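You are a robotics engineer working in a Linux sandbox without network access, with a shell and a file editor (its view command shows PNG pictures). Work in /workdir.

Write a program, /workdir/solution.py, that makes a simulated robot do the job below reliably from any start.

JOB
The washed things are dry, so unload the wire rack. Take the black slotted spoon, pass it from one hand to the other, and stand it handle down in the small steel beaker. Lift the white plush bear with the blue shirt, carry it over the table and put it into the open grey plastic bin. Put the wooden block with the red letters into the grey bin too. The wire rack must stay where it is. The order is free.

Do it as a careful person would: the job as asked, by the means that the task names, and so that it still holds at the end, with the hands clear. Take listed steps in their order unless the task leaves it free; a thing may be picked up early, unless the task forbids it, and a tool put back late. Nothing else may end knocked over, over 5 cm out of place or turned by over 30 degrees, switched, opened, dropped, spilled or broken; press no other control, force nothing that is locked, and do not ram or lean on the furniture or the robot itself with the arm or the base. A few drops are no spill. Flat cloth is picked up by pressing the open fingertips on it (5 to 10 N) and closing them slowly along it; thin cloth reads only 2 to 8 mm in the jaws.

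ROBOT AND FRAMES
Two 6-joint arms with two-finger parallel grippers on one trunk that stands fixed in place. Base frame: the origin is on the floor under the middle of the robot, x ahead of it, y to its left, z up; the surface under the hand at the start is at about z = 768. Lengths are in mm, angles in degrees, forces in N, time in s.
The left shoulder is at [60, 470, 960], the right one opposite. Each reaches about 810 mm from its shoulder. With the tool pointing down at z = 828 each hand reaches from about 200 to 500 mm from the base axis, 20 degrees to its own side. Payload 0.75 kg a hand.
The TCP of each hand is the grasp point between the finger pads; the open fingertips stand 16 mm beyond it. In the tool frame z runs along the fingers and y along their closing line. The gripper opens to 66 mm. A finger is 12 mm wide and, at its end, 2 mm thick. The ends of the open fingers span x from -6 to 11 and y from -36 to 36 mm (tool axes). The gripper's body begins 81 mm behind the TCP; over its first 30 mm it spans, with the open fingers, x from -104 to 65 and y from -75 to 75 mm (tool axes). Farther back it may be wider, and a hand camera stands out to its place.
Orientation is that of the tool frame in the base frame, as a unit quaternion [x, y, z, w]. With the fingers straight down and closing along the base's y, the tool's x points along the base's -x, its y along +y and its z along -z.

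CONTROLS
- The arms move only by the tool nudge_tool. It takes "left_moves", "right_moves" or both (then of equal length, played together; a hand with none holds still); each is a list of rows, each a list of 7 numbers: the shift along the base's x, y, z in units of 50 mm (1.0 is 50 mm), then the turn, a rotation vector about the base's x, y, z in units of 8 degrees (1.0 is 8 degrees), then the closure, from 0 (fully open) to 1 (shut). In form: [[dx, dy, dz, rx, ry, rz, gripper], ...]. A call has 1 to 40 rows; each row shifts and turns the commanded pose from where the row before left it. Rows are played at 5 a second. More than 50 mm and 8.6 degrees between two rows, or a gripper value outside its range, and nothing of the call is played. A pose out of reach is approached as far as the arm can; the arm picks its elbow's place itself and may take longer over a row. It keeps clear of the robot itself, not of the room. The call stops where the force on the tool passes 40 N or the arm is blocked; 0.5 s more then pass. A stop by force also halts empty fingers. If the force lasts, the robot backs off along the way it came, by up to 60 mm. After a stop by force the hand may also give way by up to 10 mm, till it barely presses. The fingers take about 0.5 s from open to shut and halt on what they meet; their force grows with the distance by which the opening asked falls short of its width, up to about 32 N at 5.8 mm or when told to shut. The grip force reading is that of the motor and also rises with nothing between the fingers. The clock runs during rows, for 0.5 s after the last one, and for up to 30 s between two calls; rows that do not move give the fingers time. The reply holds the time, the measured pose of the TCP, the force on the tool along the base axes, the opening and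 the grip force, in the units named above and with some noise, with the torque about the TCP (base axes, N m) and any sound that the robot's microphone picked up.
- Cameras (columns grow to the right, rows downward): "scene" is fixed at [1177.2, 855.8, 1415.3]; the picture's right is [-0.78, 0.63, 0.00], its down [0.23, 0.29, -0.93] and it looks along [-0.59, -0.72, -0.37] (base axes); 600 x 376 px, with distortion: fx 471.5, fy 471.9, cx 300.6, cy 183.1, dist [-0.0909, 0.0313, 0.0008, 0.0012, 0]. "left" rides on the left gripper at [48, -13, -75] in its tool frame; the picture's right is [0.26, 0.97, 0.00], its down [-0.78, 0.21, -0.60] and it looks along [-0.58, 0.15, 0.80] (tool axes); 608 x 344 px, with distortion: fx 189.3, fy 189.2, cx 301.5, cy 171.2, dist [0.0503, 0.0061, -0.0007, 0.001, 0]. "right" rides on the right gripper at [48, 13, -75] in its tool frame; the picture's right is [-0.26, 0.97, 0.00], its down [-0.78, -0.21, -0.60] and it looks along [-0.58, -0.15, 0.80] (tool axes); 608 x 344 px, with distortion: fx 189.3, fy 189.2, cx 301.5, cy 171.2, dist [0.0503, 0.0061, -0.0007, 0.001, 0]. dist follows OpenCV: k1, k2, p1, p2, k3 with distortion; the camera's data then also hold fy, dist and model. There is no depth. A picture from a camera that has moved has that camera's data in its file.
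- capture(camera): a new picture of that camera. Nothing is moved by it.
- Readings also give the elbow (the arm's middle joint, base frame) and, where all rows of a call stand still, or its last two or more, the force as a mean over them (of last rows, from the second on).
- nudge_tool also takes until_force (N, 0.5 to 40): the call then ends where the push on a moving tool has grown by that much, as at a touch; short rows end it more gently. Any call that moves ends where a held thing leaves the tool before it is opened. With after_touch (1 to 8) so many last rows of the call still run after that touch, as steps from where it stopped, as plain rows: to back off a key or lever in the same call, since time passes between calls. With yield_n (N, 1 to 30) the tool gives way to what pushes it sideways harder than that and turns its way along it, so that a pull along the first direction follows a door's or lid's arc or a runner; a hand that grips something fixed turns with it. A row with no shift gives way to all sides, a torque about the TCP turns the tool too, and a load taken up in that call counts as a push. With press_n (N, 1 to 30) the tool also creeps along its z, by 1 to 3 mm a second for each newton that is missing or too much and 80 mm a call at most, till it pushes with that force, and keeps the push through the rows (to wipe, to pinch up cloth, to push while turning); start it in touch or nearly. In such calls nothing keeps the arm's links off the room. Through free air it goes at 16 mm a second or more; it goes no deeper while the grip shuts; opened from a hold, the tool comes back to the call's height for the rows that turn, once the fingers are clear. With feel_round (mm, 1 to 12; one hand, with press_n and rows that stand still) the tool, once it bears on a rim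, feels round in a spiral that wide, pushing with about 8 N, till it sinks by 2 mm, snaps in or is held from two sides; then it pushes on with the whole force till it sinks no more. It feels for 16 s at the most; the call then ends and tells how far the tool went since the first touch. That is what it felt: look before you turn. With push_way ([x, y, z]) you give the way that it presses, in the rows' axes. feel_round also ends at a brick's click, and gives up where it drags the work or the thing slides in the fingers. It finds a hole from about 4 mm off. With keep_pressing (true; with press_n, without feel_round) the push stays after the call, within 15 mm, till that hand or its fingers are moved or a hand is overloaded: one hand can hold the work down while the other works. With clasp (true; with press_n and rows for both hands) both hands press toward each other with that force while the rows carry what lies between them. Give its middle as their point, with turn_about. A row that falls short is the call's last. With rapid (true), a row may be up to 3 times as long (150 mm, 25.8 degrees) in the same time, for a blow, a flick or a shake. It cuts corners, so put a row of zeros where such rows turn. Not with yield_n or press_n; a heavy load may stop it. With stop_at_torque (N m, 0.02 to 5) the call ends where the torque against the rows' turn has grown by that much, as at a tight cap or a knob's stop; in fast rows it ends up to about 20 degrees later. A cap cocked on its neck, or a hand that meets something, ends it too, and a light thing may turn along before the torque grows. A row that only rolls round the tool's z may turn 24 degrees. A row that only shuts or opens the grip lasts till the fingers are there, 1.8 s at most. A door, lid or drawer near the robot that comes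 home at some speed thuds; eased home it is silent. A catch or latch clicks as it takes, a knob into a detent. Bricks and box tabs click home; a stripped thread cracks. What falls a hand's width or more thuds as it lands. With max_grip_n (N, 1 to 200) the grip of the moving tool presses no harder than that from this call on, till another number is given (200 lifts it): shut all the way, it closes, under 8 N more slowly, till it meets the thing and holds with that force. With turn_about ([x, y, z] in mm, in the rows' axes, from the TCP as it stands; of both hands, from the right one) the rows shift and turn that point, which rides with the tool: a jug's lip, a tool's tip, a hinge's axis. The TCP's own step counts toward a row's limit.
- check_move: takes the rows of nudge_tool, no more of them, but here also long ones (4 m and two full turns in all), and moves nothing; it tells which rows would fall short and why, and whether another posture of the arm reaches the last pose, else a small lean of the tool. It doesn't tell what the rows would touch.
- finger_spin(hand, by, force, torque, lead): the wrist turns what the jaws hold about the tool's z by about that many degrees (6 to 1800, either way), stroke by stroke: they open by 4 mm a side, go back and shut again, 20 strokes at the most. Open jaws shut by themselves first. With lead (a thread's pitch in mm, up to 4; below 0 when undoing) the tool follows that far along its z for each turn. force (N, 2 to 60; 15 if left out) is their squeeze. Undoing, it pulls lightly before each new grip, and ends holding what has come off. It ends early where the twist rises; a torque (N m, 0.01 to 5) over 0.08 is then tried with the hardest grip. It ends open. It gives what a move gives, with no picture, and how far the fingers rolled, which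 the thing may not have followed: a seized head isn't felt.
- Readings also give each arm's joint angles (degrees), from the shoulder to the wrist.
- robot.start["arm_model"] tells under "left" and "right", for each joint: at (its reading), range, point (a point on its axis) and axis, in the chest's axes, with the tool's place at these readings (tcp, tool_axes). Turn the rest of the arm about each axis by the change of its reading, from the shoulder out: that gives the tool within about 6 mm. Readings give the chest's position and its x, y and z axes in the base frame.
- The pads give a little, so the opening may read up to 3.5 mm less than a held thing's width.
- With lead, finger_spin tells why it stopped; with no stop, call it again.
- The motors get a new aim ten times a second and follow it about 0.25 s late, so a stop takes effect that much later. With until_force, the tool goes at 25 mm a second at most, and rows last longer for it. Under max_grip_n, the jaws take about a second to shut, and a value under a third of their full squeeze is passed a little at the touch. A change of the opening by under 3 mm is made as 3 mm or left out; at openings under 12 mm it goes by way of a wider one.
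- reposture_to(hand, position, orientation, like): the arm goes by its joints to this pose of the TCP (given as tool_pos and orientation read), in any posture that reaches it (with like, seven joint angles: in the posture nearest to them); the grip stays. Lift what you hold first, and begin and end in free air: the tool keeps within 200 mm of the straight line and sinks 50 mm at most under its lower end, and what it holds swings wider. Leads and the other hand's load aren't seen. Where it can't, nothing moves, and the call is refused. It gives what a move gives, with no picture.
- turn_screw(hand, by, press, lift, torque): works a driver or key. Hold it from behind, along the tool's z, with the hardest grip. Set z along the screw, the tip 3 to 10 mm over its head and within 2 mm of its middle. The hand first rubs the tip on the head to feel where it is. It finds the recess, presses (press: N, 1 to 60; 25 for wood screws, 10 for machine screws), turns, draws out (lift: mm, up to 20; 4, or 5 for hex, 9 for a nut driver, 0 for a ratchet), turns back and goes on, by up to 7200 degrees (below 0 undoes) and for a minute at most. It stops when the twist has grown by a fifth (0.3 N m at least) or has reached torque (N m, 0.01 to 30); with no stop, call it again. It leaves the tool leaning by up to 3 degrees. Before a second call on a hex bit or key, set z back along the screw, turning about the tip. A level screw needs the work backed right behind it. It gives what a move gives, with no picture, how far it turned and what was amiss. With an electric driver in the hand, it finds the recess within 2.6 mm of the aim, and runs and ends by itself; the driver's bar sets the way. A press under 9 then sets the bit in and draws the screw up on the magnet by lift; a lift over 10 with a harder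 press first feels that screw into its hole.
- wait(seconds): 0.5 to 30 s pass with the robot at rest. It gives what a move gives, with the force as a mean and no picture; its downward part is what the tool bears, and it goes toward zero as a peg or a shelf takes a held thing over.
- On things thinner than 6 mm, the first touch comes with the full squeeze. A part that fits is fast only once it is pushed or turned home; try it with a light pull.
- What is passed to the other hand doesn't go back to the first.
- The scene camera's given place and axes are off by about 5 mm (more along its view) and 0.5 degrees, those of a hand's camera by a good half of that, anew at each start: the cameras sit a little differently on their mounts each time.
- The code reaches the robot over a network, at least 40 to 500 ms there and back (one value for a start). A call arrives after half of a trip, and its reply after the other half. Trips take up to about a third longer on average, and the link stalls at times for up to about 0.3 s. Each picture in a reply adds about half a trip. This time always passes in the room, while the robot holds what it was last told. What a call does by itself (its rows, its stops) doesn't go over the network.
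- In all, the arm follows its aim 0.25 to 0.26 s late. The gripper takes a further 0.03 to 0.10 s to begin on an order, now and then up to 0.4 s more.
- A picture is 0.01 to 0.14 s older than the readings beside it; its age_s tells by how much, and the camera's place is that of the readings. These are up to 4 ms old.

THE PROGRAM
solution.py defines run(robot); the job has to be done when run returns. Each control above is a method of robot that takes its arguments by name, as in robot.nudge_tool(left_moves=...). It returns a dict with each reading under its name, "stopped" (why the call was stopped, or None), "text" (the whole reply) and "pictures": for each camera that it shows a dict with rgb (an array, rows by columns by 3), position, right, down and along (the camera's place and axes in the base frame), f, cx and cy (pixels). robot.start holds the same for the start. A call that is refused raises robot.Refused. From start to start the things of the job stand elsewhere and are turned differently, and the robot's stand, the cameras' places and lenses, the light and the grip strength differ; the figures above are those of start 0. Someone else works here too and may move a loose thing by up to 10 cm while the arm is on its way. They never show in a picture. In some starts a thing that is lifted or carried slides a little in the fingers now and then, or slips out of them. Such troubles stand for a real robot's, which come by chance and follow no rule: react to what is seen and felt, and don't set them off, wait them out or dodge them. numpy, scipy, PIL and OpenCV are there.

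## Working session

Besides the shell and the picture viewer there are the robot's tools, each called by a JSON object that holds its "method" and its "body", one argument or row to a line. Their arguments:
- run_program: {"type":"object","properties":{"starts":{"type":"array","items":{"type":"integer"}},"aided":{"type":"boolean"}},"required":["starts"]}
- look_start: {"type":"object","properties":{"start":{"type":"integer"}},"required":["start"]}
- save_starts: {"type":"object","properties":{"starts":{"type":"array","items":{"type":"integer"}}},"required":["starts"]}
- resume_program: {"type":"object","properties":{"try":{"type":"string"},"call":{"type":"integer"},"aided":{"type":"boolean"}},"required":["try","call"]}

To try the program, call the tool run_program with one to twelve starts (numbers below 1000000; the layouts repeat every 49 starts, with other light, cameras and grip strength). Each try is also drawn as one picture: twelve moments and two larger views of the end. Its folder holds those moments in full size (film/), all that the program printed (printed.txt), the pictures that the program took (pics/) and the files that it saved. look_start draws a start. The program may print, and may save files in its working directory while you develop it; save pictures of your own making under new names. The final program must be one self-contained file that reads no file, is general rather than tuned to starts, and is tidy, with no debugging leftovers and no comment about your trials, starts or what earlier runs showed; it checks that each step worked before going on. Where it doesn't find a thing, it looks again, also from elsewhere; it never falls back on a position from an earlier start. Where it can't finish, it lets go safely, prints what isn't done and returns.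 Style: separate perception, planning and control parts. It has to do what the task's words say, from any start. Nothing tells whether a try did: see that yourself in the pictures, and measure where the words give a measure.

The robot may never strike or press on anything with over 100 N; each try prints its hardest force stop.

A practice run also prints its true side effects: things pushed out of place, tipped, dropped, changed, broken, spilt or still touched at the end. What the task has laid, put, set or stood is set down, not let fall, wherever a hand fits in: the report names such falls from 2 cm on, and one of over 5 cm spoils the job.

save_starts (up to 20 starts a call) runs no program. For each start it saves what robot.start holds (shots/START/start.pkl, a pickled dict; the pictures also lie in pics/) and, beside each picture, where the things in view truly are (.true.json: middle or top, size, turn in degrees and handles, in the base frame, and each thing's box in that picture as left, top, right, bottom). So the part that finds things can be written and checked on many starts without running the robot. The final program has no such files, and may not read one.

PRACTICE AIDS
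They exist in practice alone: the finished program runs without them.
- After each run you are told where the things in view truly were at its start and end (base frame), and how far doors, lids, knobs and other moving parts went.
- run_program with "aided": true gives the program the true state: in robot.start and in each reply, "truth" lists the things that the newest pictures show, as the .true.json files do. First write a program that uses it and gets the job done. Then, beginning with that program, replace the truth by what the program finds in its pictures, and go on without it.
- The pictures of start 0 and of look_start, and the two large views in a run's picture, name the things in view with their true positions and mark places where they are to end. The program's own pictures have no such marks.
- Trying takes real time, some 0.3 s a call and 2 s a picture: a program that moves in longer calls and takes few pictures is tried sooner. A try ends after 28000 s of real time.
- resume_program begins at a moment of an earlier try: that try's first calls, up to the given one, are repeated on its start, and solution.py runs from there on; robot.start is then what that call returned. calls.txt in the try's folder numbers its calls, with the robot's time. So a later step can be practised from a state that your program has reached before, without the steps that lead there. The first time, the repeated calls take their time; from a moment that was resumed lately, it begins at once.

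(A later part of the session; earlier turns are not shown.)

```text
truly, at the start (base frame, mm): slotted spoon middle [291.0, -46.0, 779.0], turned -84.0 degrees; steel beaker top [375.0, 233.0, 771.0], turned 18.0 degrees; plush toy middle [476.0, -124.0, 802.0]; grey toy bin top [370.0, -498.0, 772.0], turned -39.0 degrees; letter block middle [482.0, 15.0, 785.0], turned -90.0 degrees; steel beaker middle [375.0, 233.0, 818.0], turned 18.0 degrees; wire rack middle [422.0, -65.0, 823.0], turned -91.0 degrees; grey toy bin middle [370.0, -498.0, 805.0], turned -39.0 degrees
truly, at the end (base frame, mm): slotted spoon middle [355.0, 240.0, 869.0], turned 71.0 degrees; steel beaker top [375.0, 233.0, 771.0], turned 18.0 degrees; plush toy middle [386.0, -497.0, 801.0]; steel beaker middle [375.0, 233.0, 818.0], turned 18.0 degrees; wire rack middle [422.0, -65.0, 823.0], turned -91.0 degrees
truly, parts that move: latch of network plug A turns from 0 (shut) to 4 (open) degrees: -0 at the start, -0 to -0 on the way, -0 at the end
5 s 0.88 v 1.00 sure [ 297.6 -469.8  786. ] err [ 5.3 -5.5 -3.   1.1]
  [70 153s] spot spoon c 0.78 s 0.89 v 0.94 sure [303.2 -55.2 780.9] err [ 3.5 -0.6 -0.9 -0.1]
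  [70 153s] take the spoon right cost 0.4 gap 20 [  54   31   55    4   69 -132] z [-14   4 -99]
  [72 161s] confirm spoon c 0.59 s 1.00 v 1.00 fits [304.7 -55.4 781.6] err [ 4.9 -0.8 -0.   0. ]
  [74 163s] confirm spoon c 0.68 s 0.86 v 1.00 sure [304.3 -55.4 782.7] err [ 4.6 -0.9  0.9  0.2]
  [75 167s] eased right [ 0.2 -0.2  0.1  1.   0.7 -1.2] F [4.6 4.5 5.3]
  [76 168s] took right width 8.6 [-52.9   0.   15.7]
  [78 174s] take the spoon over left cost 0.1 gap 40 [-32  69 102 -97  43  25] z [ 17 -92 -35]
  [82 183s] held spoon c 0.74 s 0.61 v 0.59 fits [400.6  13.3 944.6] err [ 1.4  0.  -3.8 -3.6] change [-1.9 -4.8  3. ] tip [40.7  1.1 -6.3] tilt 56/58
  [82 183s] held spoon c 0.75 s 0.66 v 0.62 fits [400.8  15.8 945.1] err [ 1.6  2.5 -3.1 -1.5] change [-1.1 -7.2  0.7] tip [39.8 -2.5 -0.7] tilt 54/58
  [87 193s] eased left [ 0.2 -0.1 -0.2  0.4  0.3 -0.5] F [-10.5   8.9   0.3]
  [89 195s] took left width 2.5 [17.5 16.  78.1]
  [94 199s] held spoon c 0.85 s 0.72 v 0.69 fits [401.   12.6 943.2] err [ 0.9  0.3 -6.3  1.7] change [ 1.8 -1.2  3.2] tip [ 32.8  30.4 177.2] tilt 57/57
  [94 199s] reach the beaker left cost 0.3 gap 40 [-31  76  97 -16  62  40] z [  0 -24 -97]
  [100 211s] hint beaker c 0.99 s 1.00 v 1.00 sure [378.8 224.6 868. ] err [-1.3  0.8  0.   0. ]
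  [100 211s] held spoon c 0.90 s 0.55 v 0.54 fits [ 421.5  250.4 1020.4] err [  5.    3.4  -0.5 131.9] change [ 0.3  0.3 -0. ] tip [ 31.3  28.7 175.5] tilt 6/7
  [101 214s] eased left [ 0.5 -0.4 -0.2 -0.1 -0.   2.9] F [15.3 -6.8  6.3]
  [103 214s] hint beaker c 0.98 s 1.00 v 1.00 sure [379.9 223.5 868. ] err [-0.2 -0.2  0.   0. ]
  [103 214s] held spoon c 0.93 s 0.73 v 0.79 fits [369.2 233.7 990.4] err [  4.6   2.7  -0.5 144.6] change [-0.7  0.4 -0.1] tip [ 33.2  30.3 177. ] tilt 6/6
  [105 218s] eased left [-0.2 -0.5 -0.3 -0.9  0.5  0.7] F [-0.5 -0.6  5.5]
  [106 221s] eased left [-0.2  0.2  0.3  1.1  0.1  2.1] F [ 2.9 -0.2  6.6]
  [107 223s] eased left [-0.2  0.3  0.3  0.5  0.9 -0.7] F [ 2.9 -0.8  6.7]
  [108 223s] hint beaker c 0.97 s 1.00 v 1.00 sure [380.1 222.9 868. ] err [ 0.  -0.8  0.   0. ]
    [109] TRUTH slotted spoon [368.0, 236.0, 878.0] -> [355.0, 239.0, 869.0] 71.0 22
  [114 228s] stands spoon c 1.00 s 1.00 v 0.37 fits [356.  227.3 869. ] err [  -7.3   -2.4    3.1 -178.2]
  [114 228s] second 0.9966044
All done.
cpu 22 s

start 24: the program ran to its end; ended at 218 s after 118 calls; force stops 0; side effects: none; picture: runs/017_start24/film.png
truly, at the start (base frame, mm): slotted spoon middle [291.0, -96.0, 779.0], turned -84.0 degrees; steel beaker top [495.0, 174.0, 771.0], turned -105.0 degrees; plush toy middle [476.0, -174.0, 802.0]; grey toy bin top [518.0, -463.0, 772.0], turned -48.0 degrees; letter block middle [482.0, -35.0, 785.0], turned -90.0 degrees; wire rack middle [422.0, -115.0, 823.0], turned -91.0 degrees; steel beaker middle [495.0, 174.0, 818.0], turned -105.0 degrees; grey toy bin middle [518.0, -463.0, 805.0], turned -48.0 degrees
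truly, at the end (base frame, mm): slotted spoon middle [480.0, 184.0, 870.0], turned -173.0 degrees; steel beaker top [495.0, 174.0, 771.0], turned -105.0 degrees; plush toy middle [516.0, -480.0, 802.0]; letter block middle [459.0, -399.0, 789.0], turned 42.0 degrees; steel beaker middle [495.0, 174.0, 818.0], turned -105.0 degrees; wire rack middle [422.0, -115.0, 823.0], turned -91.0 degrees; network plug A middle [761.0, 293.0, 774.0], turned 110.0 degrees
truly, parts that move: latch of network plug A turns from 0 (shut) to 4 (open) degrees: -0 at the start, -0 to -0 on the way, -0 at the end
1.2 -290.4  786.1] err [13.  86.6 -2.9  3.7]
  [73 141s] take the spoon right cost 0.1 gap 19 [  51   36   66    2   69 -140] z [-14  -1 -99]
  [75 151s] confirm spoon c 0.60 s 0.95 v 1.00 fits [292.5 -71.3 782.7] err [ 4.5  0.3  1.  -0.3]
  [78 154s] confirm spoon c 0.52 s 0.99 v 1.00 fits [292.8 -71.6 782.1] err [ 4.8  0.   0.4 -0.5]
  [79 157s] eased right [ 0.  -0.1  0.1 -0.5  0.3 -1.1] F [2.6 1.6 4.4]
  [80 159s] took right width 10.0 [-51.5   0.   19.1]
  [82 164s] take the spoon over left cost 0.1 gap 40 [-30  48  83 -94  68  33] z [ -8 -98 -19]
  [86 174s] held spoon c 0.73 s 0.66 v 0.65 fits [403.1  16.5 922.5] err [ 2.5 -0.1 -3.4 -1.3] change [-0.7  4.6  2.5] tip [38.1 -0.2 -9.7] tilt 76/77
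  [86 174s] held spoon c 0.80 s 0.70 v 0.70 fits [402.7  20.9 925.1] err [ 1.8  4.6 -0.4  1.4] change [-5.3 -0.6  1. ] tip [36.7 -3.6 -0.5] tilt 71/77
  [90 183s] eased left [ 0.2 -0.  -0.1  0.3 -0.5 -1.2] F [-12.4   8.3   2.7]
  [92 185s] took left width 2.2 [17.3 16.  78.1]
  [97 189s] held spoon c 0.71 s 0.74 v 0.70 fits [402.3  17.2 924.8] err [ 0.6  2.7 -4.9 -1.9] change [2.2 1.7 1.5] tip [ 37.5  27.2 178.4] tilt 73/73
  [97 189s] held spoon c 0.69 s 0.79 v 0.72 fits [402.3  15.6 924.1] err [ 0.6  1.1 -5.7 -2.2] change [2.6 2.  1.2] tip [ 37.9  26.9 180.1] tilt 73/73
  [97 189s] reach the beaker left cost 0.4 gap 40 [-35  57  71   3  60 -40] z [ 29 -17 -94]
  [103 200s] hint beaker c 0.99 s 1.00 v 1.00 sure [493.6 196.7 868. ] err [1.4 1.2 0.  0. ]
  [103 200s] held spoon c 0.96 s 0.59 v 0.59 fits [ 477.2  263.2 1010.5] err [ 1.8  6.7 -1.7 57.8] change [-0.1 -0.  -0.4] tip [ 37.4  27.7 181. ] tilt 6/6
  [105 204s] eased left [ 0.  -0.5  0.   0.4 -0.9  1.6] F [-16.2  11.1 -10.5]
  [107 204s] hint beaker c 0.99 s 1.00 v 1.00 sure [493.5 196.6 868. ] err [1.3 1.1 0.  0. ]
  [107 204s] held spoon c 0.90 s 0.70 v 0.82 sure [485.3 203.1 991. ] err [ 3.6  6.7 -3.1 66.3] change [-0.4 -0.8 -0. ] tip [ 34.9  28.8 181.6] tilt 7/7
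  [109 208s] eased left [-0.  -0.1 -0.2  0.6 -0.7  0.8] F [-1.5 -0.1  3.2]
  [110 210s] eased left [-0.  -0.  -0.1 -0.3  0.7  0.6] F [ 2.5 -1.2  6.4]
  [111 212s] eased left [-0.2  0.1  0.2 -0.   0.8  1.3] F [ 2.9 -0.6  6.1]
  [112 212s] hint beaker c 0.99 s 1.00 v 1.00 sure [492.6 198.4 868. ] err [0.4 2.9 0.  0. ]
    [113] TRUTH slotted spoon [488.0, 174.0, 880.0] -> [480.0, 184.0, 870.0] -173.0 21
  [118 218s] stands spoon c 1.00 s 1.00 v 0.43 fits [477.  219.6 865. ] err [-3.  15.7 -1.9 49.5]
  [118 218s] second 1.0
All done.
cpu 24 s

start 25: the program ran to its end; ended at 232 s after 116 calls; force stops 0; side effects: none; picture: runs/017_start25/film.png
truly, at the start (base frame, mm): slotted spoon middle [291.0, -96.0, 779.0], turned -84.0 degrees; steel beaker top [441.0, 255.0, 771.0], turned 150.0 degrees; plush toy middle [476.0, -174.0, 802.0]; grey toy bin top [359.0, -518.0, 772.0], turned 156.0 degrees; letter block middle [482.0, -35.0, 785.0], turned -90.0 degrees; wire rack middle [422.0, -115.0, 823.0], turned -91.0 degrees; steel beaker middle [441.0, 255.0, 818.0], turned 150.0 degrees; grey toy bin middle [359.0, -518.0, 805.0], turned 156.0 degrees
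truly, at the end (base frame, mm): slotted spoon middle [422.0, 264.0, 869.0], turned 40.0 degrees; steel beaker top [441.0, 255.0, 771.0], turned 150.0 degrees; plush toy middle [373.0, -517.0, 801.0]; steel beaker middle [441.0, 255.0, 818.0], turned 150.0 degrees; wire rack middle [422.0, -115.0, 823.0], turned -91.0 degrees; latch of network plug A middle [759.0, 293.0, 782.0], turned to -0.0 degrees (shut 0.0, open 4.0); network plug A middle [761.0, 293.0, 774.0], turned 110.0 degrees
truly, parts that move: latch of network plug A turns from 0 (shut) to 4 (open) degrees: -0 at the start, -0 to -0 on the way, -0 at the end
8 s 0.88 v 1.00 sure [ 299.3 -468.3  786.3] err [ 4.8 -5.8 -2.7  0.6]
  [71 155s] spot spoon c 0.79 s 0.89 v 1.00 sure [294.9 -90.9 780.7] err [ 3.7  0.3 -1.   0.3]
  [71 155s] take the spoon right cost 0.2 gap 20 [  51   38   69    5   63 -136] z [-14  -2 -99]
  [73 159s] confirm spoon c 0.63 s 0.89 v 1.00 sure [295.9 -90.8 781.7] err [ 4.7  0.4 -0.  -0. ]
  [75 161s] confirm spoon c 0.51 s 0.98 v 1.00 fits [294.  -90.  781.3] err [ 2.7  1.3 -0.3 -0.3]
  [77 166s] eased right [ 0.1  0.3  0.2 -0.9  0.2 -0.9] F [4.3 2.6 4.3]
  [78 167s] took right width 9.9 [-52.3   0.   20.4]
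  [80 173s] take the spoon over left cost 0.1 gap 40 [-24  42  72 -90  71  28] z [ -8 -98 -19]
  [84 184s] held spoon c 0.65 s 0.66 v 0.62 fits [450.8  10.8 954.2] err [ 0.4  3.3 -0.9 -0.5] change [-1.3 -5.4  1.9] tip [41.4 -0.3 -0.9] tilt 64/67
  [84 184s] held spoon c 0.64 s 0.66 v 0.62 fits [451.4  10.3 953.3] err [ 1.1  2.8 -1.9 -1.2] change [ 0.2 -4.9  2.1] tip [42.   0.  -1.1] tilt 65/67
  [88 193s] eased left [ 0.3 -0.3 -0.4  0.9  1.6 -1.4] F [-17.    9.3   1.4]
  [90 196s] took left width 1.9 [17.9 16.  80.4]
  [95 200s] held spoon c 0.92 s 0.73 v 0.70 fits [451.3   9.  951. ] err [-0.   3.5 -4.1  1.1] change [0.9 0.3 3. ] tip [ 35.7  30.9 179.2] tilt 65/65
  [95 200s] reach the beaker left cost 0.3 gap 40 [-23  68  87 -15  65  38] z [  6 -27 -96]
  [101 210s] hint beaker c 0.98 s 1.00 v 1.00 sure [435.7 258.2 868. ] err [-1.3 -1.6  0.   0. ]
  [101 210s] held spoon c 0.98 s 0.61 v 0.65 fits [ 468.   304.3 1009.1] err [  2.3   7.9  -1.8 114.4] change [-0.2 -2.2 -2.8] tip [ 35.3  32.4 183.8] tilt 7/5
  [102 213s] eased left [ 0.2 -0.5 -0.3 -0.4 -0.7  0.9] F [16.4 -7.6  6. ]
  [104 213s] hint beaker c 0.98 s 1.00 v 1.00 sure [435.6 259.8 868. ] err [-1.4 -0.   0.   0. ]
  [104 213s] held spoon c 0.82 s 0.81 v 0.81 sure [424.7 267.9 991.3] err [  2.   11.1  -0.6 152.1] change [-1.2  2.2 -0.2] tip [ 42.2  35.8 180.8] tilt 6/4
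  [105 217s] eased left [ 0.3 -0.2  0.1 -2.  -1.1  1.3] F [16.  -7.2  6.7]
  [107 221s] eased left [-0.3 -0.1 -0.2 -1.7  1.   0.4] F [-10.4   3.9  -2.6]
  [109 224s] eased left [-0.1 -0.3  0.3  0.5  0.6 -1. ] F [ 3.6 -1.1  6.7]
  [110 224s] hint beaker c 0.97 s 1.00 v 1.00 sure [436.3 258.5 868. ] err [-0.7 -1.3  0.   0. ]
    [111] TRUTH slotted spoon [434.0, 249.0, 877.0] -> [422.0, 264.0, 869.0] 40.0 22
  [116 231s] stands spoon c 1.00 s 1.00 v 0.41 fits [410.5 262.2 866.2] err [ -10.5   -4.9    0.1 -159.5]
  [116 231s] second 0.9789807
All done.
cpu 24 s

start 26: the program ran to its end; ended at 216 s after 116 calls; force stops 0; side effects: none; picture: runs/017_start26/film.png
truly, at the start (base frame, mm): slotted spoon middle [291.0, -46.0, 779.0], turned -84.0 degrees; steel beaker top [449.0, 204.0, 771.0], turned -68.0 degrees; plush toy middle [476.0, -124.0, 802.0]; letter block middle [482.0, 15.0, 785.0], turned -90.0 degrees; wire rack middle [422.0, -65.0, 823.0], turned -91.0 degrees; steel beaker middle [449.0, 204.0, 818.0], turned -68.0 degrees
truly, at the end (base frame, mm): slotted spoon middle [427.0, 202.0, 869.0], turned 100.0 degrees; steel beaker top [449.0, 204.0, 771.0], turned -68.0 degrees; plush toy middle [470.0, -454.0, 802.0]; letter block middle [524.0, -546.0, 789.0], turned -169.0 degrees; steel beaker middle [449.0, 204.0, 818.0], turned -68.0 degrees; wire rack middle [422.0, -65.0, 823.0], turned -91.0 degrees; latch of network plug A middle [759.0, 343.0, 782.0], turned to -0.0 degrees (shut 0.0, open 4.0); network plug A middle [761.0, 343.0, 774.0], turned 110.0 degrees
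truly, parts that move: latch of network plug A turns from 0 (shut) to 4 (open) degrees: -0 at the start, -0 to -0 on the way, -0 at the end
.1 -474.   843. ] err [ 3.1 -0.7  0.  -0.6]
  [61 129s] eased right [-0.1  0.1  0.2 -2.1  0.4 -4.1] F [-1.4 -0.5  6.1]
  [66 135s] spot block c 0.69 s 0.88 v 1.00 sure [ 517.9 -558.9  784.5] err [ 1.5 -2.4 -4.5  0.7]
  [69 143s] spot spoon c 0.66 s 0.91 v 1.00 sure [294.1 -55.3 781.6] err [ 3.6 -0.8 -0.3 -2. ]
  [69 143s] take the spoon right cost 0.2 gap 19 [  54   32   59    5   66 -131] z [-14   4 -99]
  [72 148s] confirm spoon c 0.60 s 0.91 v 1.00 fits [297.5 -55.  782.4] err [ 7.  -0.7  0.6  0. ]
  [76 152s] confirm spoon c 0.68 s 0.84 v 1.00 sure [298.1 -54.9 785.1] err [ 7.6 -0.5  3.2 -0. ]
  [78 157s] eased right [ 0.2 -0.1  0.2 -1.4 -0.1 -1.3] F [4.  5.5 4.9]
  [79 158s] took right width 9.4 [-52.    0.   15.3]
  [81 164s] take the spoon over left cost 0.1 gap 40 [-32  68 101 -97  42  31] z [ 17 -92 -35]
  [85 174s] held spoon c 0.86 s 0.66 v 0.65 fits [395.8  28.2 940.7] err [-2.4  2.2  1.5 -1.7] change [-9.7 18.6  8. ] tip [ 25.1   2.  -21.9] tilt 80/83
  [89 183s] eased left [ 0.2 -0.3 -0.5 -0.4  1.  -0. ] F [-10.8   7.1   4.2]
  [91 185s] took left width 2.2 [16.9 16.  79. ]
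  [96 189s] held spoon c 0.78 s 0.61 v 0.62 fits [397.9  23.6 939.2] err [-1.1 -1.5 -4.2 -2. ] change [3.5 0.5 5.1] tip [ 32.9  25.6 181.1] tilt 82/82
  [96 189s] reach the beaker left cost 0.4 gap 40 [-30  67  84 -13  59  28] z [  9 -26 -96]
  [102 198s] hint beaker c 0.98 s 1.00 v 0.95 sure [447.1 188.7 868. ] err [ 0.1 -5.3  0.   0. ]
  [102 198s] held spoon c 0.94 s 0.64 v 0.67 fits [ 480.4  240.5 1015.2] err [  3.2   6.3  -3.7 109.8] change [-1.6 -2.2 -7.7] tip [ 32.7  26.  183.1] tilt 8/6
  [103 201s] eased left [ 0.3  0.1  0.4 -1.3  0.6  0.1] F [ 19.1 -10.1   6.9]
  [105 201s] hint beaker c 0.98 s 1.00 v 0.95 sure [447.5 189.1 868. ] err [ 0.5 -4.9  0.   0. ]
  [105 201s] held spoon c 0.87 s 0.64 v 0.79 fits [435.3 195.8 988.3] err [  3.8   5.   -4.7 109.6] change [ 0.7 -0.5 -0.4] tip [ 31.1  24.4 184.7] tilt 6/4
  [106 204s] eased left [-0.1 -0.  -0.3 -1.5  1.   2.3] F [ 16.9 -10.2   5.8]
  [108 208s] eased left [-0.3 -0.7  0.3 -1.6  0.1  4.4] F [-5.4  3.4  1.7]
  [109 210s] eased left [-0.1  0.1  0.1 -0.1  0.   1.7] F [ 1.4 -1.3  5. ]
  [110 210s] hint beaker c 0.96 s 1.00 v 0.95 sure [448.9 189.5 868. ] err [ 1.9 -4.5  0.   0. ]
    [111] TRUTH slotted spoon [442.0, 199.0, 883.0] -> [427.0, 201.0, 869.0] 100.0 21
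  [116 216s] stands spoon c 0.98 s 1.00 v 0.39 fits [424.5 187.  865.6] err [ -3.6  -4.6  -0.3 160.4]
  [116 216s] second 0.98034835
All done.
cpu 23 s

start 27: the program ran to its end; ended at 214 s after 114 calls; force stops 0; side effects: none; picture: runs/017_start27/film.png
truly, at the start (base frame, mm): slotted spoon middle [291.0, -96.0, 779.0], turned -84.0 degrees; steel beaker top [473.0, 233.0, 771.0], turned -164.0 degrees; plush toy middle [476.0, -174.0, 802.0]; grey toy bin top [373.0, -478.0, 772.0], turned -129.0 degrees; letter block middle [482.0, -35.0, 785.0], turned -90.0 degrees; wire rack middle [422.0, -115.0, 823.0], turned -91.0 degrees; steel beaker middle [473.0, 233.0, 818.0], turned -164.0 degrees; grey toy bin middle [373.0, -478.0, 805.0], turned -129.0 degrees
truly, at the end (base frame, mm): slotted spoon middle [452.0, 238.0, 868.0], turned 68.0 degrees; steel beaker top [473.0, 233.0, 771.0], turned -164.0 degrees; plush toy middle [377.0, -467.0, 802.0]; steel beaker middle [473.0, 233.0, 818.0], turned -164.0 degrees; wire rack middle [422.0, -115.0, 823.0], turned -91.0 degrees; latch of network plug A middle [760.0, 292.0, 782.0], turned to -0.0 degrees (shut 0.0, open 4.0); network plug A middle [761.0, 293.0, 774.0], turned 110.0 degrees
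truly, parts that move: latch of network plug A turns from 0 (shut) to 4 (open) degrees: -0 at the start, -0 to -0 on the way, -0 at the end
 0.67 s 0.91 v 1.00 sure [281.3 -96.  782.1] err [ 4.3 -0.   0.3 -0. ]
  [71 146s] spot beaker c 0.95 s 0.74 v 0.97 sure [456.8 230.2 868. ] err [-2.7 -0.2  0.   0. ]
  [71 146s] take the spoon right cost 0.1 gap 20 [  49   38   69    8   66 -142] z [-14  -1 -99]
  [73 151s] confirm spoon c 0.65 s 0.91 v 1.00 sure [283.4 -96.4 783.5] err [ 6.3 -0.4  1.7  0.1]
  [75 153s] confirm spoon c 0.60 s 0.84 v 1.00 sure [285.8 -96.9 784. ] err [ 8.7 -1.   2.2  0.7]
  [76 156s] eased right [-0.   0.1  0.1 -0.6  0.6 -1.3] F [0.7 0.9 5.2]
  [77 158s] took right width 7.8 [-52.1   0.   14.5]
  [79 164s] take the spoon over left cost 0.1 gap 40 [-32  67  99 -97  41  30] z [ 17 -92 -35]
  [83 173s] held spoon c 0.67 s 0.66 v 0.63 fits [400.9  17.4 955.3] err [ 1.9  1.7 -2.1 -4.2] change [-2.3 -4.8  2.9] tip [37.   0.7 -9. ] tilt 57/58
  [83 173s] held spoon c 0.72 s 0.66 v 0.63 fits [400.1  18.8 956.2] err [ 1.   3.2 -1.1 -3.6] change [-3.6 -6.3  2.7] tip [36.1  0.5 -5.9] tilt 55/58
  [87 182s] eased left [ 0.1  0.2 -0.3 -1.9 -0.3 -1. ] F [-11.2   9.5   1.1]
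  [89 184s] took left width 2.2 [15.8 16.  78.5]
  [94 187s] held spoon c 0.90 s 0.64 v 0.64 fits [400.4  16.2 955. ] err [ 0.4  1.6 -3.6 -1.7] change [ 2.8 -0.4  4.3] tip [ 32.3  26.3 177. ] tilt 58/59
  [94 187s] reach the beaker left cost 0.3 gap 40 [-26  65  82 -15  60  33] z [  8 -25 -97]
  [99 196s] hint beaker c 0.99 s 1.00 v 1.00 sure [457.9 227.4 868. ] err [-1.6 -3.   0.   0. ]
  [99 196s] held spoon c 0.85 s 0.73 v 0.78 fits [ 484.8  268.1 1011.8] err [ 2.4  5.3 -3.2 95.1] change [ 0.9 -1.3  3.5] tip [ 30.4  25.  178.9] tilt 7/6
  [101 200s] eased left [ 0.2 -0.3  0.2  0.1 -0.8  1. ] F [19.9 -8.6  7.5]
  [103 200s] hint beaker c 0.99 s 1.00 v 1.00 sure [458.4 227.5 868. ] err [-1.1 -2.9  0.   0. ]
  [103 200s] held spoon c 0.87 s 0.70 v 0.74 fits [447.4 234.  989. ] err [  2.3   5.7  -3.9 118.8] change [-0.2  0.1 -1.2] tip [ 31.7  25.6 180.4] tilt 6/5
  [104 203s] eased left [ 0.1 -0.2  0.3 -3.4 -0.   0.6] F [ 18.8 -10.2   5. ]
  [106 206s] eased left [-0.2 -0.  -0.1  0.7 -0.1 -1.4] F [-3.3  1.6  3.5]
  [107 209s] eased left [ 0.1 -0.2  0.3  1.2  0.9  2.5] F [ 3.8 -0.5  7.4]
  [108 209s] hint beaker c 0.98 s 1.00 v 1.00 sure [457.  226.7 868. ] err [-2.5 -3.7  0.   0. ]
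    [109] TRUTH slotted spoon [468.0, 229.0, 883.0] -> [452.0, 238.0, 868.0] 68.0 22
  [114 214s] stands spoon c 1.00 s 1.00 v 0.41 fits [432.3 227.4 866.9] err [  -9.3   -7.2    1.9 -177.4]
  [114 214s] second 0.99793726
All done.
cpu 24 s

start 28: the program ran to its end; ended at 249 s after 119 calls; force stops 0; side effects: none; picture: runs/017_start28/film.png
truly, at the start (base frame, mm): slotted spoon middle [291.0, -146.0, 779.0], turned -84.0 degrees; steel beaker top [494.0, 97.0, 771.0], turned -74.0 degrees; plush toy middle [476.0, -224.0, 802.0]; grey toy bin top [341.0, -566.0, 772.0], turned -108.0 degrees; letter block middle [482.0, -85.0, 785.0], turned -90.0 degrees; steel beaker middle [494.0, 97.0, 818.0], turned -74.0 degrees; wire rack middle [422.0, -165.0, 823.0], turned -91.0 degrees; grey toy bin middle [341.0, -566.0, 805.0], turned -108.0 degrees
truly, at the end (base frame, mm): slotted spoon middle [482.0, 111.0, 870.0], turned -168.0 degrees; steel beaker top [494.0, 97.0, 771.0], turned -74.0 degrees; plush toy middle [350.0, -555.0, 801.0]; steel beaker middle [494.0, 97.0, 818.0], turned -74.0 degrees; wire rack middle [422.0, -165.0, 823.0], turned -91.0 degrees; network plug A middle [761.0, 243.0, 774.0], turned 110.0 degrees
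truly, parts that move: latch of network plug A turns from 0 (shut) to 4 (open) degrees: -0 at the start, -0 to -0 on the way, -0 at the end
ock c 0.63 s 0.88 v 1.00 sure [ 334.1 -662.4  785.6] err [ 2.6 -5.4 -3.4 -0.1]
  [75 171s] spot spoon c 0.70 s 0.91 v 1.00 sure [ 301.4 -149.2  780.4] err [ 4.   0.3 -1.5 -0.2]
  [75 171s] take the spoon right cost 0.1 gap 20 [  46   44   81    7   59 -145] z [-14  -1 -99]
  [77 176s] confirm spoon c 0.62 s 0.95 v 1.00 sure [ 302.2 -149.   781.3] err [ 4.7  0.5 -0.5 -0.3]
  [79 178s] confirm spoon c 0.56 s 0.86 v 1.00 fits [ 302.2 -147.9  782.2] err [ 4.6  1.6  0.4 -0.7]
  [80 182s] eased right [ 0.3  0.2 -0.2 -0.2 -0.2 -0.8] F [3.  2.7 4.9]
  [81 183s] took right width 9.9 [-53.1   0.   19.3]
  [83 189s] take the spoon over left cost 0.1 gap 40 [-34  67 101 -95  43  28] z [ 17 -92 -35]
  [87 199s] held spoon c 0.62 s 0.66 v 0.62 fits [402.7  14.2 960.9] err [ 1.3  5.  -3.6 -2.7] change [ 4.7 -3.1  1.5] tip [38.8  1.1 -4.4] tilt 57/56
  [87 199s] held spoon c 0.66 s 0.66 v 0.62 fits [402.1  14.  962.8] err [ 0.3  4.7 -1.5 -1.8] change [-1.8 -5.8  2.7] tip [38.7  0.4 -1.5] tilt 54/56
  [91 209s] eased left [ 0.4 -0.  -0.2 -0.1 -0.5 -1.6] F [-10.8   9.3   2.5]
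  [93 211s] took left width 2.0 [16.4 16.  77.6]
  [98 215s] held spoon c 0.91 s 0.64 v 0.63 fits [403.   12.3 958.2] err [-0.6  3.1 -3.4  4.9] change [ 0.3 -0.9 -2.5] tip [ 33.2  31.7 177.5] tilt 58/58
  [98 215s] reach the beaker left cost 0.7 gap 40 [-42  53  66   4  54 -60] z [ 33 -22 -92]
  [104 227s] hint beaker c 0.98 s 1.00 v 1.00 sure [499.6  96.  868. ] err [1.4 3.8 0.  0. ]
  [104 227s] held spoon c 0.95 s 0.58 v 0.60 fits [ 461.5  167.5 1013. ] err [-3.2  5.5  2.6 47.8] change [ 0.1 -1.1 -0.1] tip [ 33.6  31.  175.1] tilt 13/12
  [106 232s] eased left [ 0.1 -0.2  0.  -1.2  0.1  0.5] F [-10.4   8.6  -4.8]
  [108 232s] hint beaker c 0.98 s 1.00 v 1.00 sure [500.1  96.3 868. ] err [1.9 4.  0.  0. ]
  [108 232s] held spoon c 0.84 s 0.68 v 0.80 fits [481.6 113.8 986.3] err [-0.8  6.8 -0.1 51.5] change [-0.7 -1.5  0.6] tip [ 29.1  33.3 177.7] tilt 13/11
  [110 236s] eased left [-0.1  0.1 -0.1  0.3 -0.5 -1.5] F [-4.   3.   1.2]
  [111 239s] eased left [-0.4 -0.1 -0.1 -0.7  0.1 -0.4] F [ 1.  -1.6  5. ]
  [112 242s] eased left [ 0.4  0.1 -0.   0.3  2.6  0.2] F [ 2.1 -1.2  5. ]
  [113 242s] hint beaker c 0.98 s 1.00 v 1.00 sure [500.3  97.  868. ] err [2.2 4.8 0.  0. ]
    [114] TRUTH slotted spoon [489.0, 106.0, 876.0] -> [482.0, 111.0, 870.0] -168.0 22
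  [119 247s] stands spoon c 1.00 s 1.00 v 0.43 fits [497.2 117.7 871. ] err [ 8.6 13.6  4.1 33.8]
  [119 247s] second 0.99902683
All done.
cpu 23 s

start 29: the program ran to its end; ended at 221 s after 128 calls; force stops 0; side effects: none; picture: runs/017_start29/film.png
truly, at the start (base frame, mm): slotted spoon middle [341.0, -96.0, 779.0], turned -84.0 degrees; steel beaker top [477.0, 211.0, 771.0], turned 125.0 degrees; plush toy middle [526.0, -174.0, 802.0]; letter block middle [532.0, -35.0, 785.0], turned -90.0 degrees; wire rack middle [472.0, -115.0, 823.0], turned -91.0 degrees; steel beaker middle [477.0, 211.0, 818.0], turned 125.0 degrees; grey toy bin middle [563.0, -500.0, 805.0], turned -30.0 degrees
truly, at the end (base frame, mm): slotted spoon middle [456.0, 215.0, 868.0], turned 77.0 degrees; steel beaker top [477.0, 211.0, 771.0], turned 125.0 degrees; plush toy middle [561.0, -491.0, 801.0]; steel beaker middle [477.0, 211.0, 818.0], turned 125.0 degrees; wire rack middle [472.0, -115.0, 823.0], turned -91.0 degrees; latch of network plug A middle [809.0, 293.0, 782.0], turned to -0.0 degrees (shut 0.0, open 4.0); network plug A middle [811.0, 293.0, 774.0], turned 110.0 degrees
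truly, parts that move: latch of network plug A turns from 0 (shut) to 4 (open) degrees: -0 at the start, -0 to -0 on the way, -0 at the end
81 s 0.88 v 1.00 sure [ 457.5 -454.1  786.1] err [ 1.4  1.2 -2.9  1.3]
  [81 151s] spot spoon c 0.62 s 0.86 v 0.91 sure [333.1 -95.3 780.3] err [ 0.5 -0.8 -1.2  0.5]
  [81 151s] take the spoon right cost 0.8 gap 18 [  45   33   60    8   68 -145] z [-15   9 -98]
  [84 156s] confirm spoon c 0.64 s 0.87 v 1.00 sure [336.7 -95.4 780.1] err [ 4.2 -0.9 -1.5  1. ]
  [88 159s] confirm spoon c 0.64 s 1.00 v 1.00 sure [335.2 -94.1 778.9] err [ 2.7  0.5 -2.8  0.5]
  [90 164s] eased right [-0.1 -0.  -0.1 -1.1 -0.5 -0.7] F [-3.7 -3.8  3.3]
  [91 165s] took right width 9.4 [-52.    0.   22.4]
  [92 170s] take the spoon over left cost 0.1 gap 40 [-35  66  98 -92  42  28] z [ 17 -92 -35]
  [96 179s] held spoon c 0.63 s 0.66 v 0.62 fits [409.   12.1 965.1] err [ 0.2  4.  -2.6 -6.5] change [-3.2 -3.9  3.6] tip [40.   1.1 -4.2] tilt 60/61
  [96 179s] held spoon c 0.65 s 0.63 v 0.62 fits [408.9  12.2 965.6] err [ 0.1  4.  -2.  -6.3] change [-5.2 -4.8  4. ] tip [40.   0.8 -3. ] tilt 59/61
  [101 189s] eased left [ 0.2 -0.3  0.2  0.2 -1.  -2.1] F [-11.2   6.4  -0.6]
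  [103 191s] took left width 2.1 [17.1 16.  77.2]
  [108 195s] held spoon c 0.88 s 0.75 v 0.71 fits [409.1  11.1 965.3] err [-1.   3.  -3.6 -1.6] change [ 1.9 -2.2 -5.5] tip [ 33.8  25.  175.7] tilt 62/62
  [108 195s] reach the beaker left cost 0.3 gap 40 [-31  61  78  -5  60   6] z [ 15 -23 -96]
  [113 203s] hint beaker c 1.00 s 1.00 v 0.98 sure [467.5 208.7 868. ] err [-3.1 -0.8  0.   0. ]
  [113 203s] held spoon c 0.93 s 0.64 v 0.82 sure [ 486.4  263.2 1010.7] err [-0.3  6.9 -1.3 93.9] change [-0.8 -0.3  3.4] tip [ 33.7  27.3 177.3] tilt 6/5
  [115 207s] eased left [ 0.2 -0.2  0.1  0.8  0.3 -0.1] F [ 18.1 -11.5   7.8]
  [117 207s] hint beaker c 0.99 s 1.00 v 0.98 sure [467.6 209.2 868. ] err [-3.  -0.3  0.   0. ]
  [117 207s] held spoon c 0.91 s 0.70 v 0.81 sure [458.4 215.6 987.3] err [ 0.4  5.8 -3.7 95.1] change [ 0.2 -0.  -0.2] tip [ 33.   27.4 180. ] tilt 6/5
  [118 210s] eased left [-0.4 -0.3  0.5 -1.4 -0.3  2.5] F [15.6 -9.7  5.7]
  [120 213s] eased left [-0.1 -0.1 -0.1 -2.6  0.1  1.7] F [-8.9  5.9 -0.9]
  [121 216s] eased left [-0.3 -0.6  0.2  1.6 -0.4  3.6] F [ 2.2 -1.6  6.4]
  [122 216s] hint beaker c 0.95 s 1.00 v 0.98 sure [466.  210.8 868. ] err [-4.6  1.3  0.   0. ]
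    [123] TRUTH slotted spoon [472.0, 209.0, 883.0] -> [456.0, 215.0, 868.0] 77.0 22
  [128 221s] stands spoon c 1.00 s 1.00 v 0.32 fits [444.  202.3 868.5] err [ -8.8 -10.5   3.5 173.9]
  [128 221s] second 0.93030363
All done.
cpu 24 s

start 30: the program ran to its end; ended at 229 s after 116 calls; force stops 0; side effects: none; picture: runs/017_start30/film.png
truly, at the start (base frame, mm): slotted spoon middle [341.0, -146.0, 779.0], turned -84.0 degrees; steel beaker top [511.0, 132.0, 771.0], turned 4.0 degrees; plush toy middle [526.0, -224.0, 802.0]; grey toy bin top [550.0, -567.0, 772.0], turned 121.0 degrees; letter block middle [532.0, -85.0, 785.0], turned -90.0 degrees; wire rack middle [472.0, -165.0, 823.0], turned -91.0 degrees; steel beaker middle [511.0, 132.0, 818.0], turned 4.0 degrees
truly, at the end (base frame, mm): slotted spoon middle [492.0, 138.0, 870.0], turned 122.0 degrees; steel beaker top [511.0, 132.0, 771.0], turned 4.0 degrees; plush toy middle [554.0, -580.0, 802.0]; grey toy bin top [550.0, -567.0, 772.0], turned 121.0 degrees; letter block middle [519.0, -493.0, 789.0], turned -149.0 degrees; steel beaker middle [511.0, 132.0, 818.0], turned 4.0 degrees; wire rack middle [472.0, -165.0, 823.0], turned -91.0 degrees; latch of network plug A middle [810.0, 242.0, 782.0], turned to -0.0 degrees (shut 0.0, open 4.0); network plug A middle [811.0, 243.0, 774.0], turned 110.0 degrees
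truly, parts that move: latch of network plug A turns from 0 (shut) to 4 (open) degrees: -0 at the start, -0 to -0 on the way, -0 at the end
.62 s 0.89 v 1.00 sure [ 351.8 -140.7  784.4] err [ 4.1 -0.   2.7  0.3]
  [72 152s] spot beaker c 0.98 s 1.00 v 1.00 sure [515.3 136.2 868. ] err [-1.4  0.9  0.   0. ]
  [72 152s] take the spoon right cost 0.1 gap 20 [  41   38   69    5   66 -145] z [-14  -1 -99]
  [75 159s] confirm spoon c 0.64 s 0.86 v 1.00 sure [ 354.4 -140.6  784.8] err [ 6.7  0.1  3.1 -0.1]
  [79 164s] confirm spoon c 0.60 s 0.73 v 1.00 sure [ 357.  -140.   784.9] err [ 9.3  0.7  3.  -0.1]
  [81 169s] eased right [ 0.1 -0.3  0.1 -0.  -0.6 -0.9] F [3.  1.6 4.6]
  [82 170s] took right width 9.8 [-53.3   0.   16.9]
  [83 175s] take the spoon over left cost 0.1 gap 40 [-36  67 100 -95  41  32] z [ 17 -92 -35]
  [87 185s] held spoon c 0.55 s 0.66 v 0.65 fits [406.1  22.9 958.1] err [ 1.1  2.  -7.8 -3.7] change [16.  -0.1 -2.4] tip [36.2  2.  -7.6] tilt 63/59
  [87 185s] held spoon c 0.66 s 0.70 v 0.67 fits [405.1  25.5 963.1] err [-0.7  4.6 -2.3 -2.1] change [-4.1 -7.2  2.9] tip [34.2  0.3  1.9] tilt 56/59
  [90 194s] eased left [ 0.   0.1 -0.2 -0.7  0.6 -1.5] F [-9.7  8.3  1.2]
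  [92 196s] took left width 2.2 [15.5 16.  78. ]
  [97 200s] held spoon c 0.93 s 0.76 v 0.71 fits [405.1  21.7 964.4] err [-1.7  1.8 -3.2 -1.9] change [ 3.  -0.5  1. ] tip [ 32.5  24.  178.1] tilt 59/59
  [97 200s] reach the beaker left cost 0.7 gap 40 [-35  53  65  -7  59  14] z [ 19 -29 -94]
  [102 208s] hint beaker c 0.98 s 1.00 v 1.00 sure [516.2 132.5 868. ] err [-0.6 -2.8  0.   0. ]
  [102 208s] held spoon c 0.92 s 0.75 v 0.76 fits [ 452.6  114.  1010.6] err [ 1.9  4.1 -1.4 91.9] change [-0.6 -0.1 -0.5] tip [ 32.1  25.4 178.8] tilt 12/11
  [104 212s] eased left [ 0.1 -0.   0.1  0.3 -0.7 -0.5] F [-3.5  2.3  1.1]
  [106 212s] hint beaker c 0.97 s 1.00 v 1.00 sure [515.2 132.1 868. ] err [-1.5 -3.2  0.   0. ]
  [106 212s] held spoon c 0.87 s 0.70 v 0.78 fits [496.2 147.3 986.8] err [  2.1   4.7  -2.2 100.6] change [0.2 0.2 0.4] tip [ 32.3  25.5 179.5] tilt 12/11
  [107 216s] eased left [ 0.3  0.1 -0.1  0.7  1.9  1.7] F [ 2.6 -1.   7.1]
  [108 219s] eased left [-0.2 -0.1  0.2  1.1  0.8 -0.9] F [ 2.6 -0.8  6.8]
  [109 221s] eased left [-0.4  0.1  0.  -0.   0.1  0.4] F [ 3.5 -1.4  5.9]
  [110 221s] hint beaker c 0.98 s 1.00 v 1.00 sure [515.6 133.4 868. ] err [-1.1 -2.   0.   0. ]
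    [111] TRUTH slotted spoon [500.0, 131.0, 878.0] -> [492.0, 138.0, 870.0] 122.0 20
  [116 227s] stands spoon c 1.00 s 1.00 v 0.38 fits [502.5 140.7 869. ] err [  2.2   0.7   2.3 117.8]
  [116 227s] second 0.9488815
All done.
cpu 25 s

start 31: the program ran to its end; ended at 216 s after 117 calls; force stops 0; side effects: none; picture: runs/017_start31/film.png
truly, at the start (base frame, mm): slotted spoon middle [291.0, -46.0, 779.0], turned -84.0 degrees; steel beaker top [396.0, 243.0, 771.0], turned 4.0 degrees; plush toy middle [476.0, -124.0, 802.0]; letter block middle [482.0, 15.0, 785.0], turned -90.0 degrees; steel beaker middle [396.0, 243.0, 818.0], turned 4.0 degrees; wire rack middle [422.0, -65.0, 823.0], turned -91.0 degrees; grey toy bin middle [436.0, -470.0, 805.0], turned -118.0 degrees
truly, at the end (base frame, mm): slotted spoon middle [376.0, 249.0, 869.0], turned 103.0 degrees; steel beaker top [396.0, 243.0, 771.0], turned 4.0 degrees; plush toy middle [426.0, -446.0, 802.0]; letter block middle [412.0, -554.0, 789.0], turned 152.0 degrees; steel beaker middle [396.0, 243.0, 818.0], turned 4.0 degrees; wire rack middle [422.0, -65.0, 823.0], turned -91.0 degrees
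truly, parts that move: latch of network plug A turns from 0 (shut) to 4 (open) degrees: -0 at the start, -0 to -0 on the way, -0 at the end
pot spoon c 0.74 s 0.91 v 1.00 sure [289.  -44.6 777.6] err [ 2.1  0.2 -4.3 -1.6]
  [73 142s] spot beaker c 0.89 s 1.00 v 1.00 sure [390.6 243.6 868. ] err [0.3 0.3 0.  0. ]
  [73 142s] take the spoon right cost 0.4 gap 20 [  54   32   58    6   67 -135] z [-14   4 -99]
  [76 150s] confirm spoon c 0.58 s 0.93 v 1.00 fits [293.2 -45.1 779.3] err [ 6.3 -0.4 -2.6  0.6]
  [78 152s] confirm spoon c 0.61 s 0.97 v 1.00 sure [292.1 -45.2 780.5] err [ 5.1 -0.4 -1.3  0. ]
  [79 155s] eased right [-0.1 -0.3  0.1 -0.9  1.  -1. ] F [3.2 3.8 5.7]
  [80 157s] took right width 9.6 [-51.3   0.   20. ]
  [82 163s] take the spoon over left cost 0.1 gap 40 [-33  67 100 -99  40  28] z [ 17 -92 -35]
  [86 172s] held spoon c 0.61 s 0.66 v 0.62 fits [407.6  18.4 957.7] err [ 4.1  1.5 -4.7 -2.6] change [ 5.4 -7.5  1.7] tip [41.8  0.1 -2.1] tilt 56/56
  [86 172s] held spoon c 0.59 s 0.66 v 0.62 fits [407.9  18.4 956.4] err [ 4.7  1.5 -6.1 -2.8] change [12.8 -5.7 -0.5] tip [42.   0.2 -3.9] tilt 58/56
  [90 181s] eased left [ 0.2 -0.1  0.1 -1.1  1.3 -1.6] F [-9.6  7.2  1.5]
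  [92 183s] took left width 2.5 [16.7 16.  78.5]
  [97 187s] held spoon c 0.82 s 0.75 v 0.71 fits [406.3  18.2 957.5] err [ 1.5  0.4 -3.9  5.6] change [-0.1 -2.7 -4.6] tip [ 32.8  29.8 176.3] tilt 56/57
  [97 187s] reach the beaker left cost 0.3 gap 40 [-28  75  96 -17  60  39] z [  1 -25 -97]
  [103 197s] hint beaker c 0.99 s 1.00 v 0.98 sure [389.8 239.3 868. ] err [-0.5 -4.1  0.   0. ]
  [103 197s] held spoon c 0.88 s 0.67 v 0.82 sure [ 428.9  279.8 1010. ] err [  3.7   8.   -6.  120.9] change [-0.  -1.6 -3.5] tip [ 35.4  30.2 180.6] tilt 7/6
  [104 200s] eased left [ 0.4 -0.3 -0.4 -1.2  0.9  2. ] F [15.8 -7.8  6.7]
  [106 200s] hint beaker c 0.99 s 1.00 v 0.98 sure [389.9 239.6 868. ] err [-0.4 -3.7  0.   0. ]
  [106 200s] held spoon c 0.85 s 0.78 v 0.80 fits [378.4 249.4 992.5] err [  4.4   9.1  -4.4 142.3] change [-0.2  0.7 -0.8] tip [ 37.9  30.6 179.1] tilt 5/5
  [108 205s] eased left [-0.5 -0.8  0.1 -1.2 -0.1  3.1] F [-0.4 -0.5  3.5]
  [109 207s] eased left [ 0.  -0.2  0.2 -1.2  0.6  2.9] F [1.  0.1 7. ]
  [110 210s] eased left [-0.2 -0.3 -0.3 -0.  -0.9 -0.8] F [ 0.7 -0.8  6. ]
  [111 210s] hint beaker c 0.98 s 1.00 v 0.98 sure [389.1 239.7 868. ] err [-1.2 -3.7  0.   0. ]
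    [112] TRUTH slotted spoon [389.0, 233.0, 881.0] -> [376.0, 249.0, 869.0] 103.0 21
  [117 216s] stands spoon c 0.99 s 1.00 v 0.41 fits [367.4 242.1 867.6] err [ -5.9  -6.    1.5 142. ]
  [117 216s] second 0.9908211
All done.
cpu 22 s
```

```bash
cd /workdir; for d in runs/017_*; do echo == $d; grep -n "TRUTH\|Trouble\|text\|NO \|rack moved" $d/printed.txt | python3 -c "
import sys,re,numpy as np
for l in sys.stdin:
    m=re.search(r'TRUTH .* (\[[^\]]*\]) -> (\[[^\]]*\])',l)
    if m and np.abs(np.array(eval(m[1]))-eval(m[2])).max()<22: continue
    print(l.rstrip()[:170])
"; done
```

```text
== runs/017_start20
== runs/017_start21
2:  [8 11s] hint block c 0.27 s 1.10 v 1.00 NO [470.3  29.5 783.7] err [ 1.2  1.8 -1.3  2.4]
== runs/017_start22
== runs/017_start23
== runs/017_start24
35:  [73 141s] spot block c 0.10 s 1.06 v 1.00 NO [ 461.2 -290.4  786.1] err [13.  86.6 -2.9  3.7]
== runs/017_start25
== runs/017_start26
== runs/017_start27
== runs/017_start28
2:  [8 11s] hint block c 0.20 s 1.09 v 1.00 NO [484.6 -88.7 783.8] err [ -0.7   1.   -1.2 -28.8]
== runs/017_start29
== runs/017_start30
2:  [8 10s] hint block c 0.29 s 0.90 v 0.84 NO [537.  -80.8 782.7] err [ 1.2  1.1 -2.3  0. ]
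== runs/017_start31
```

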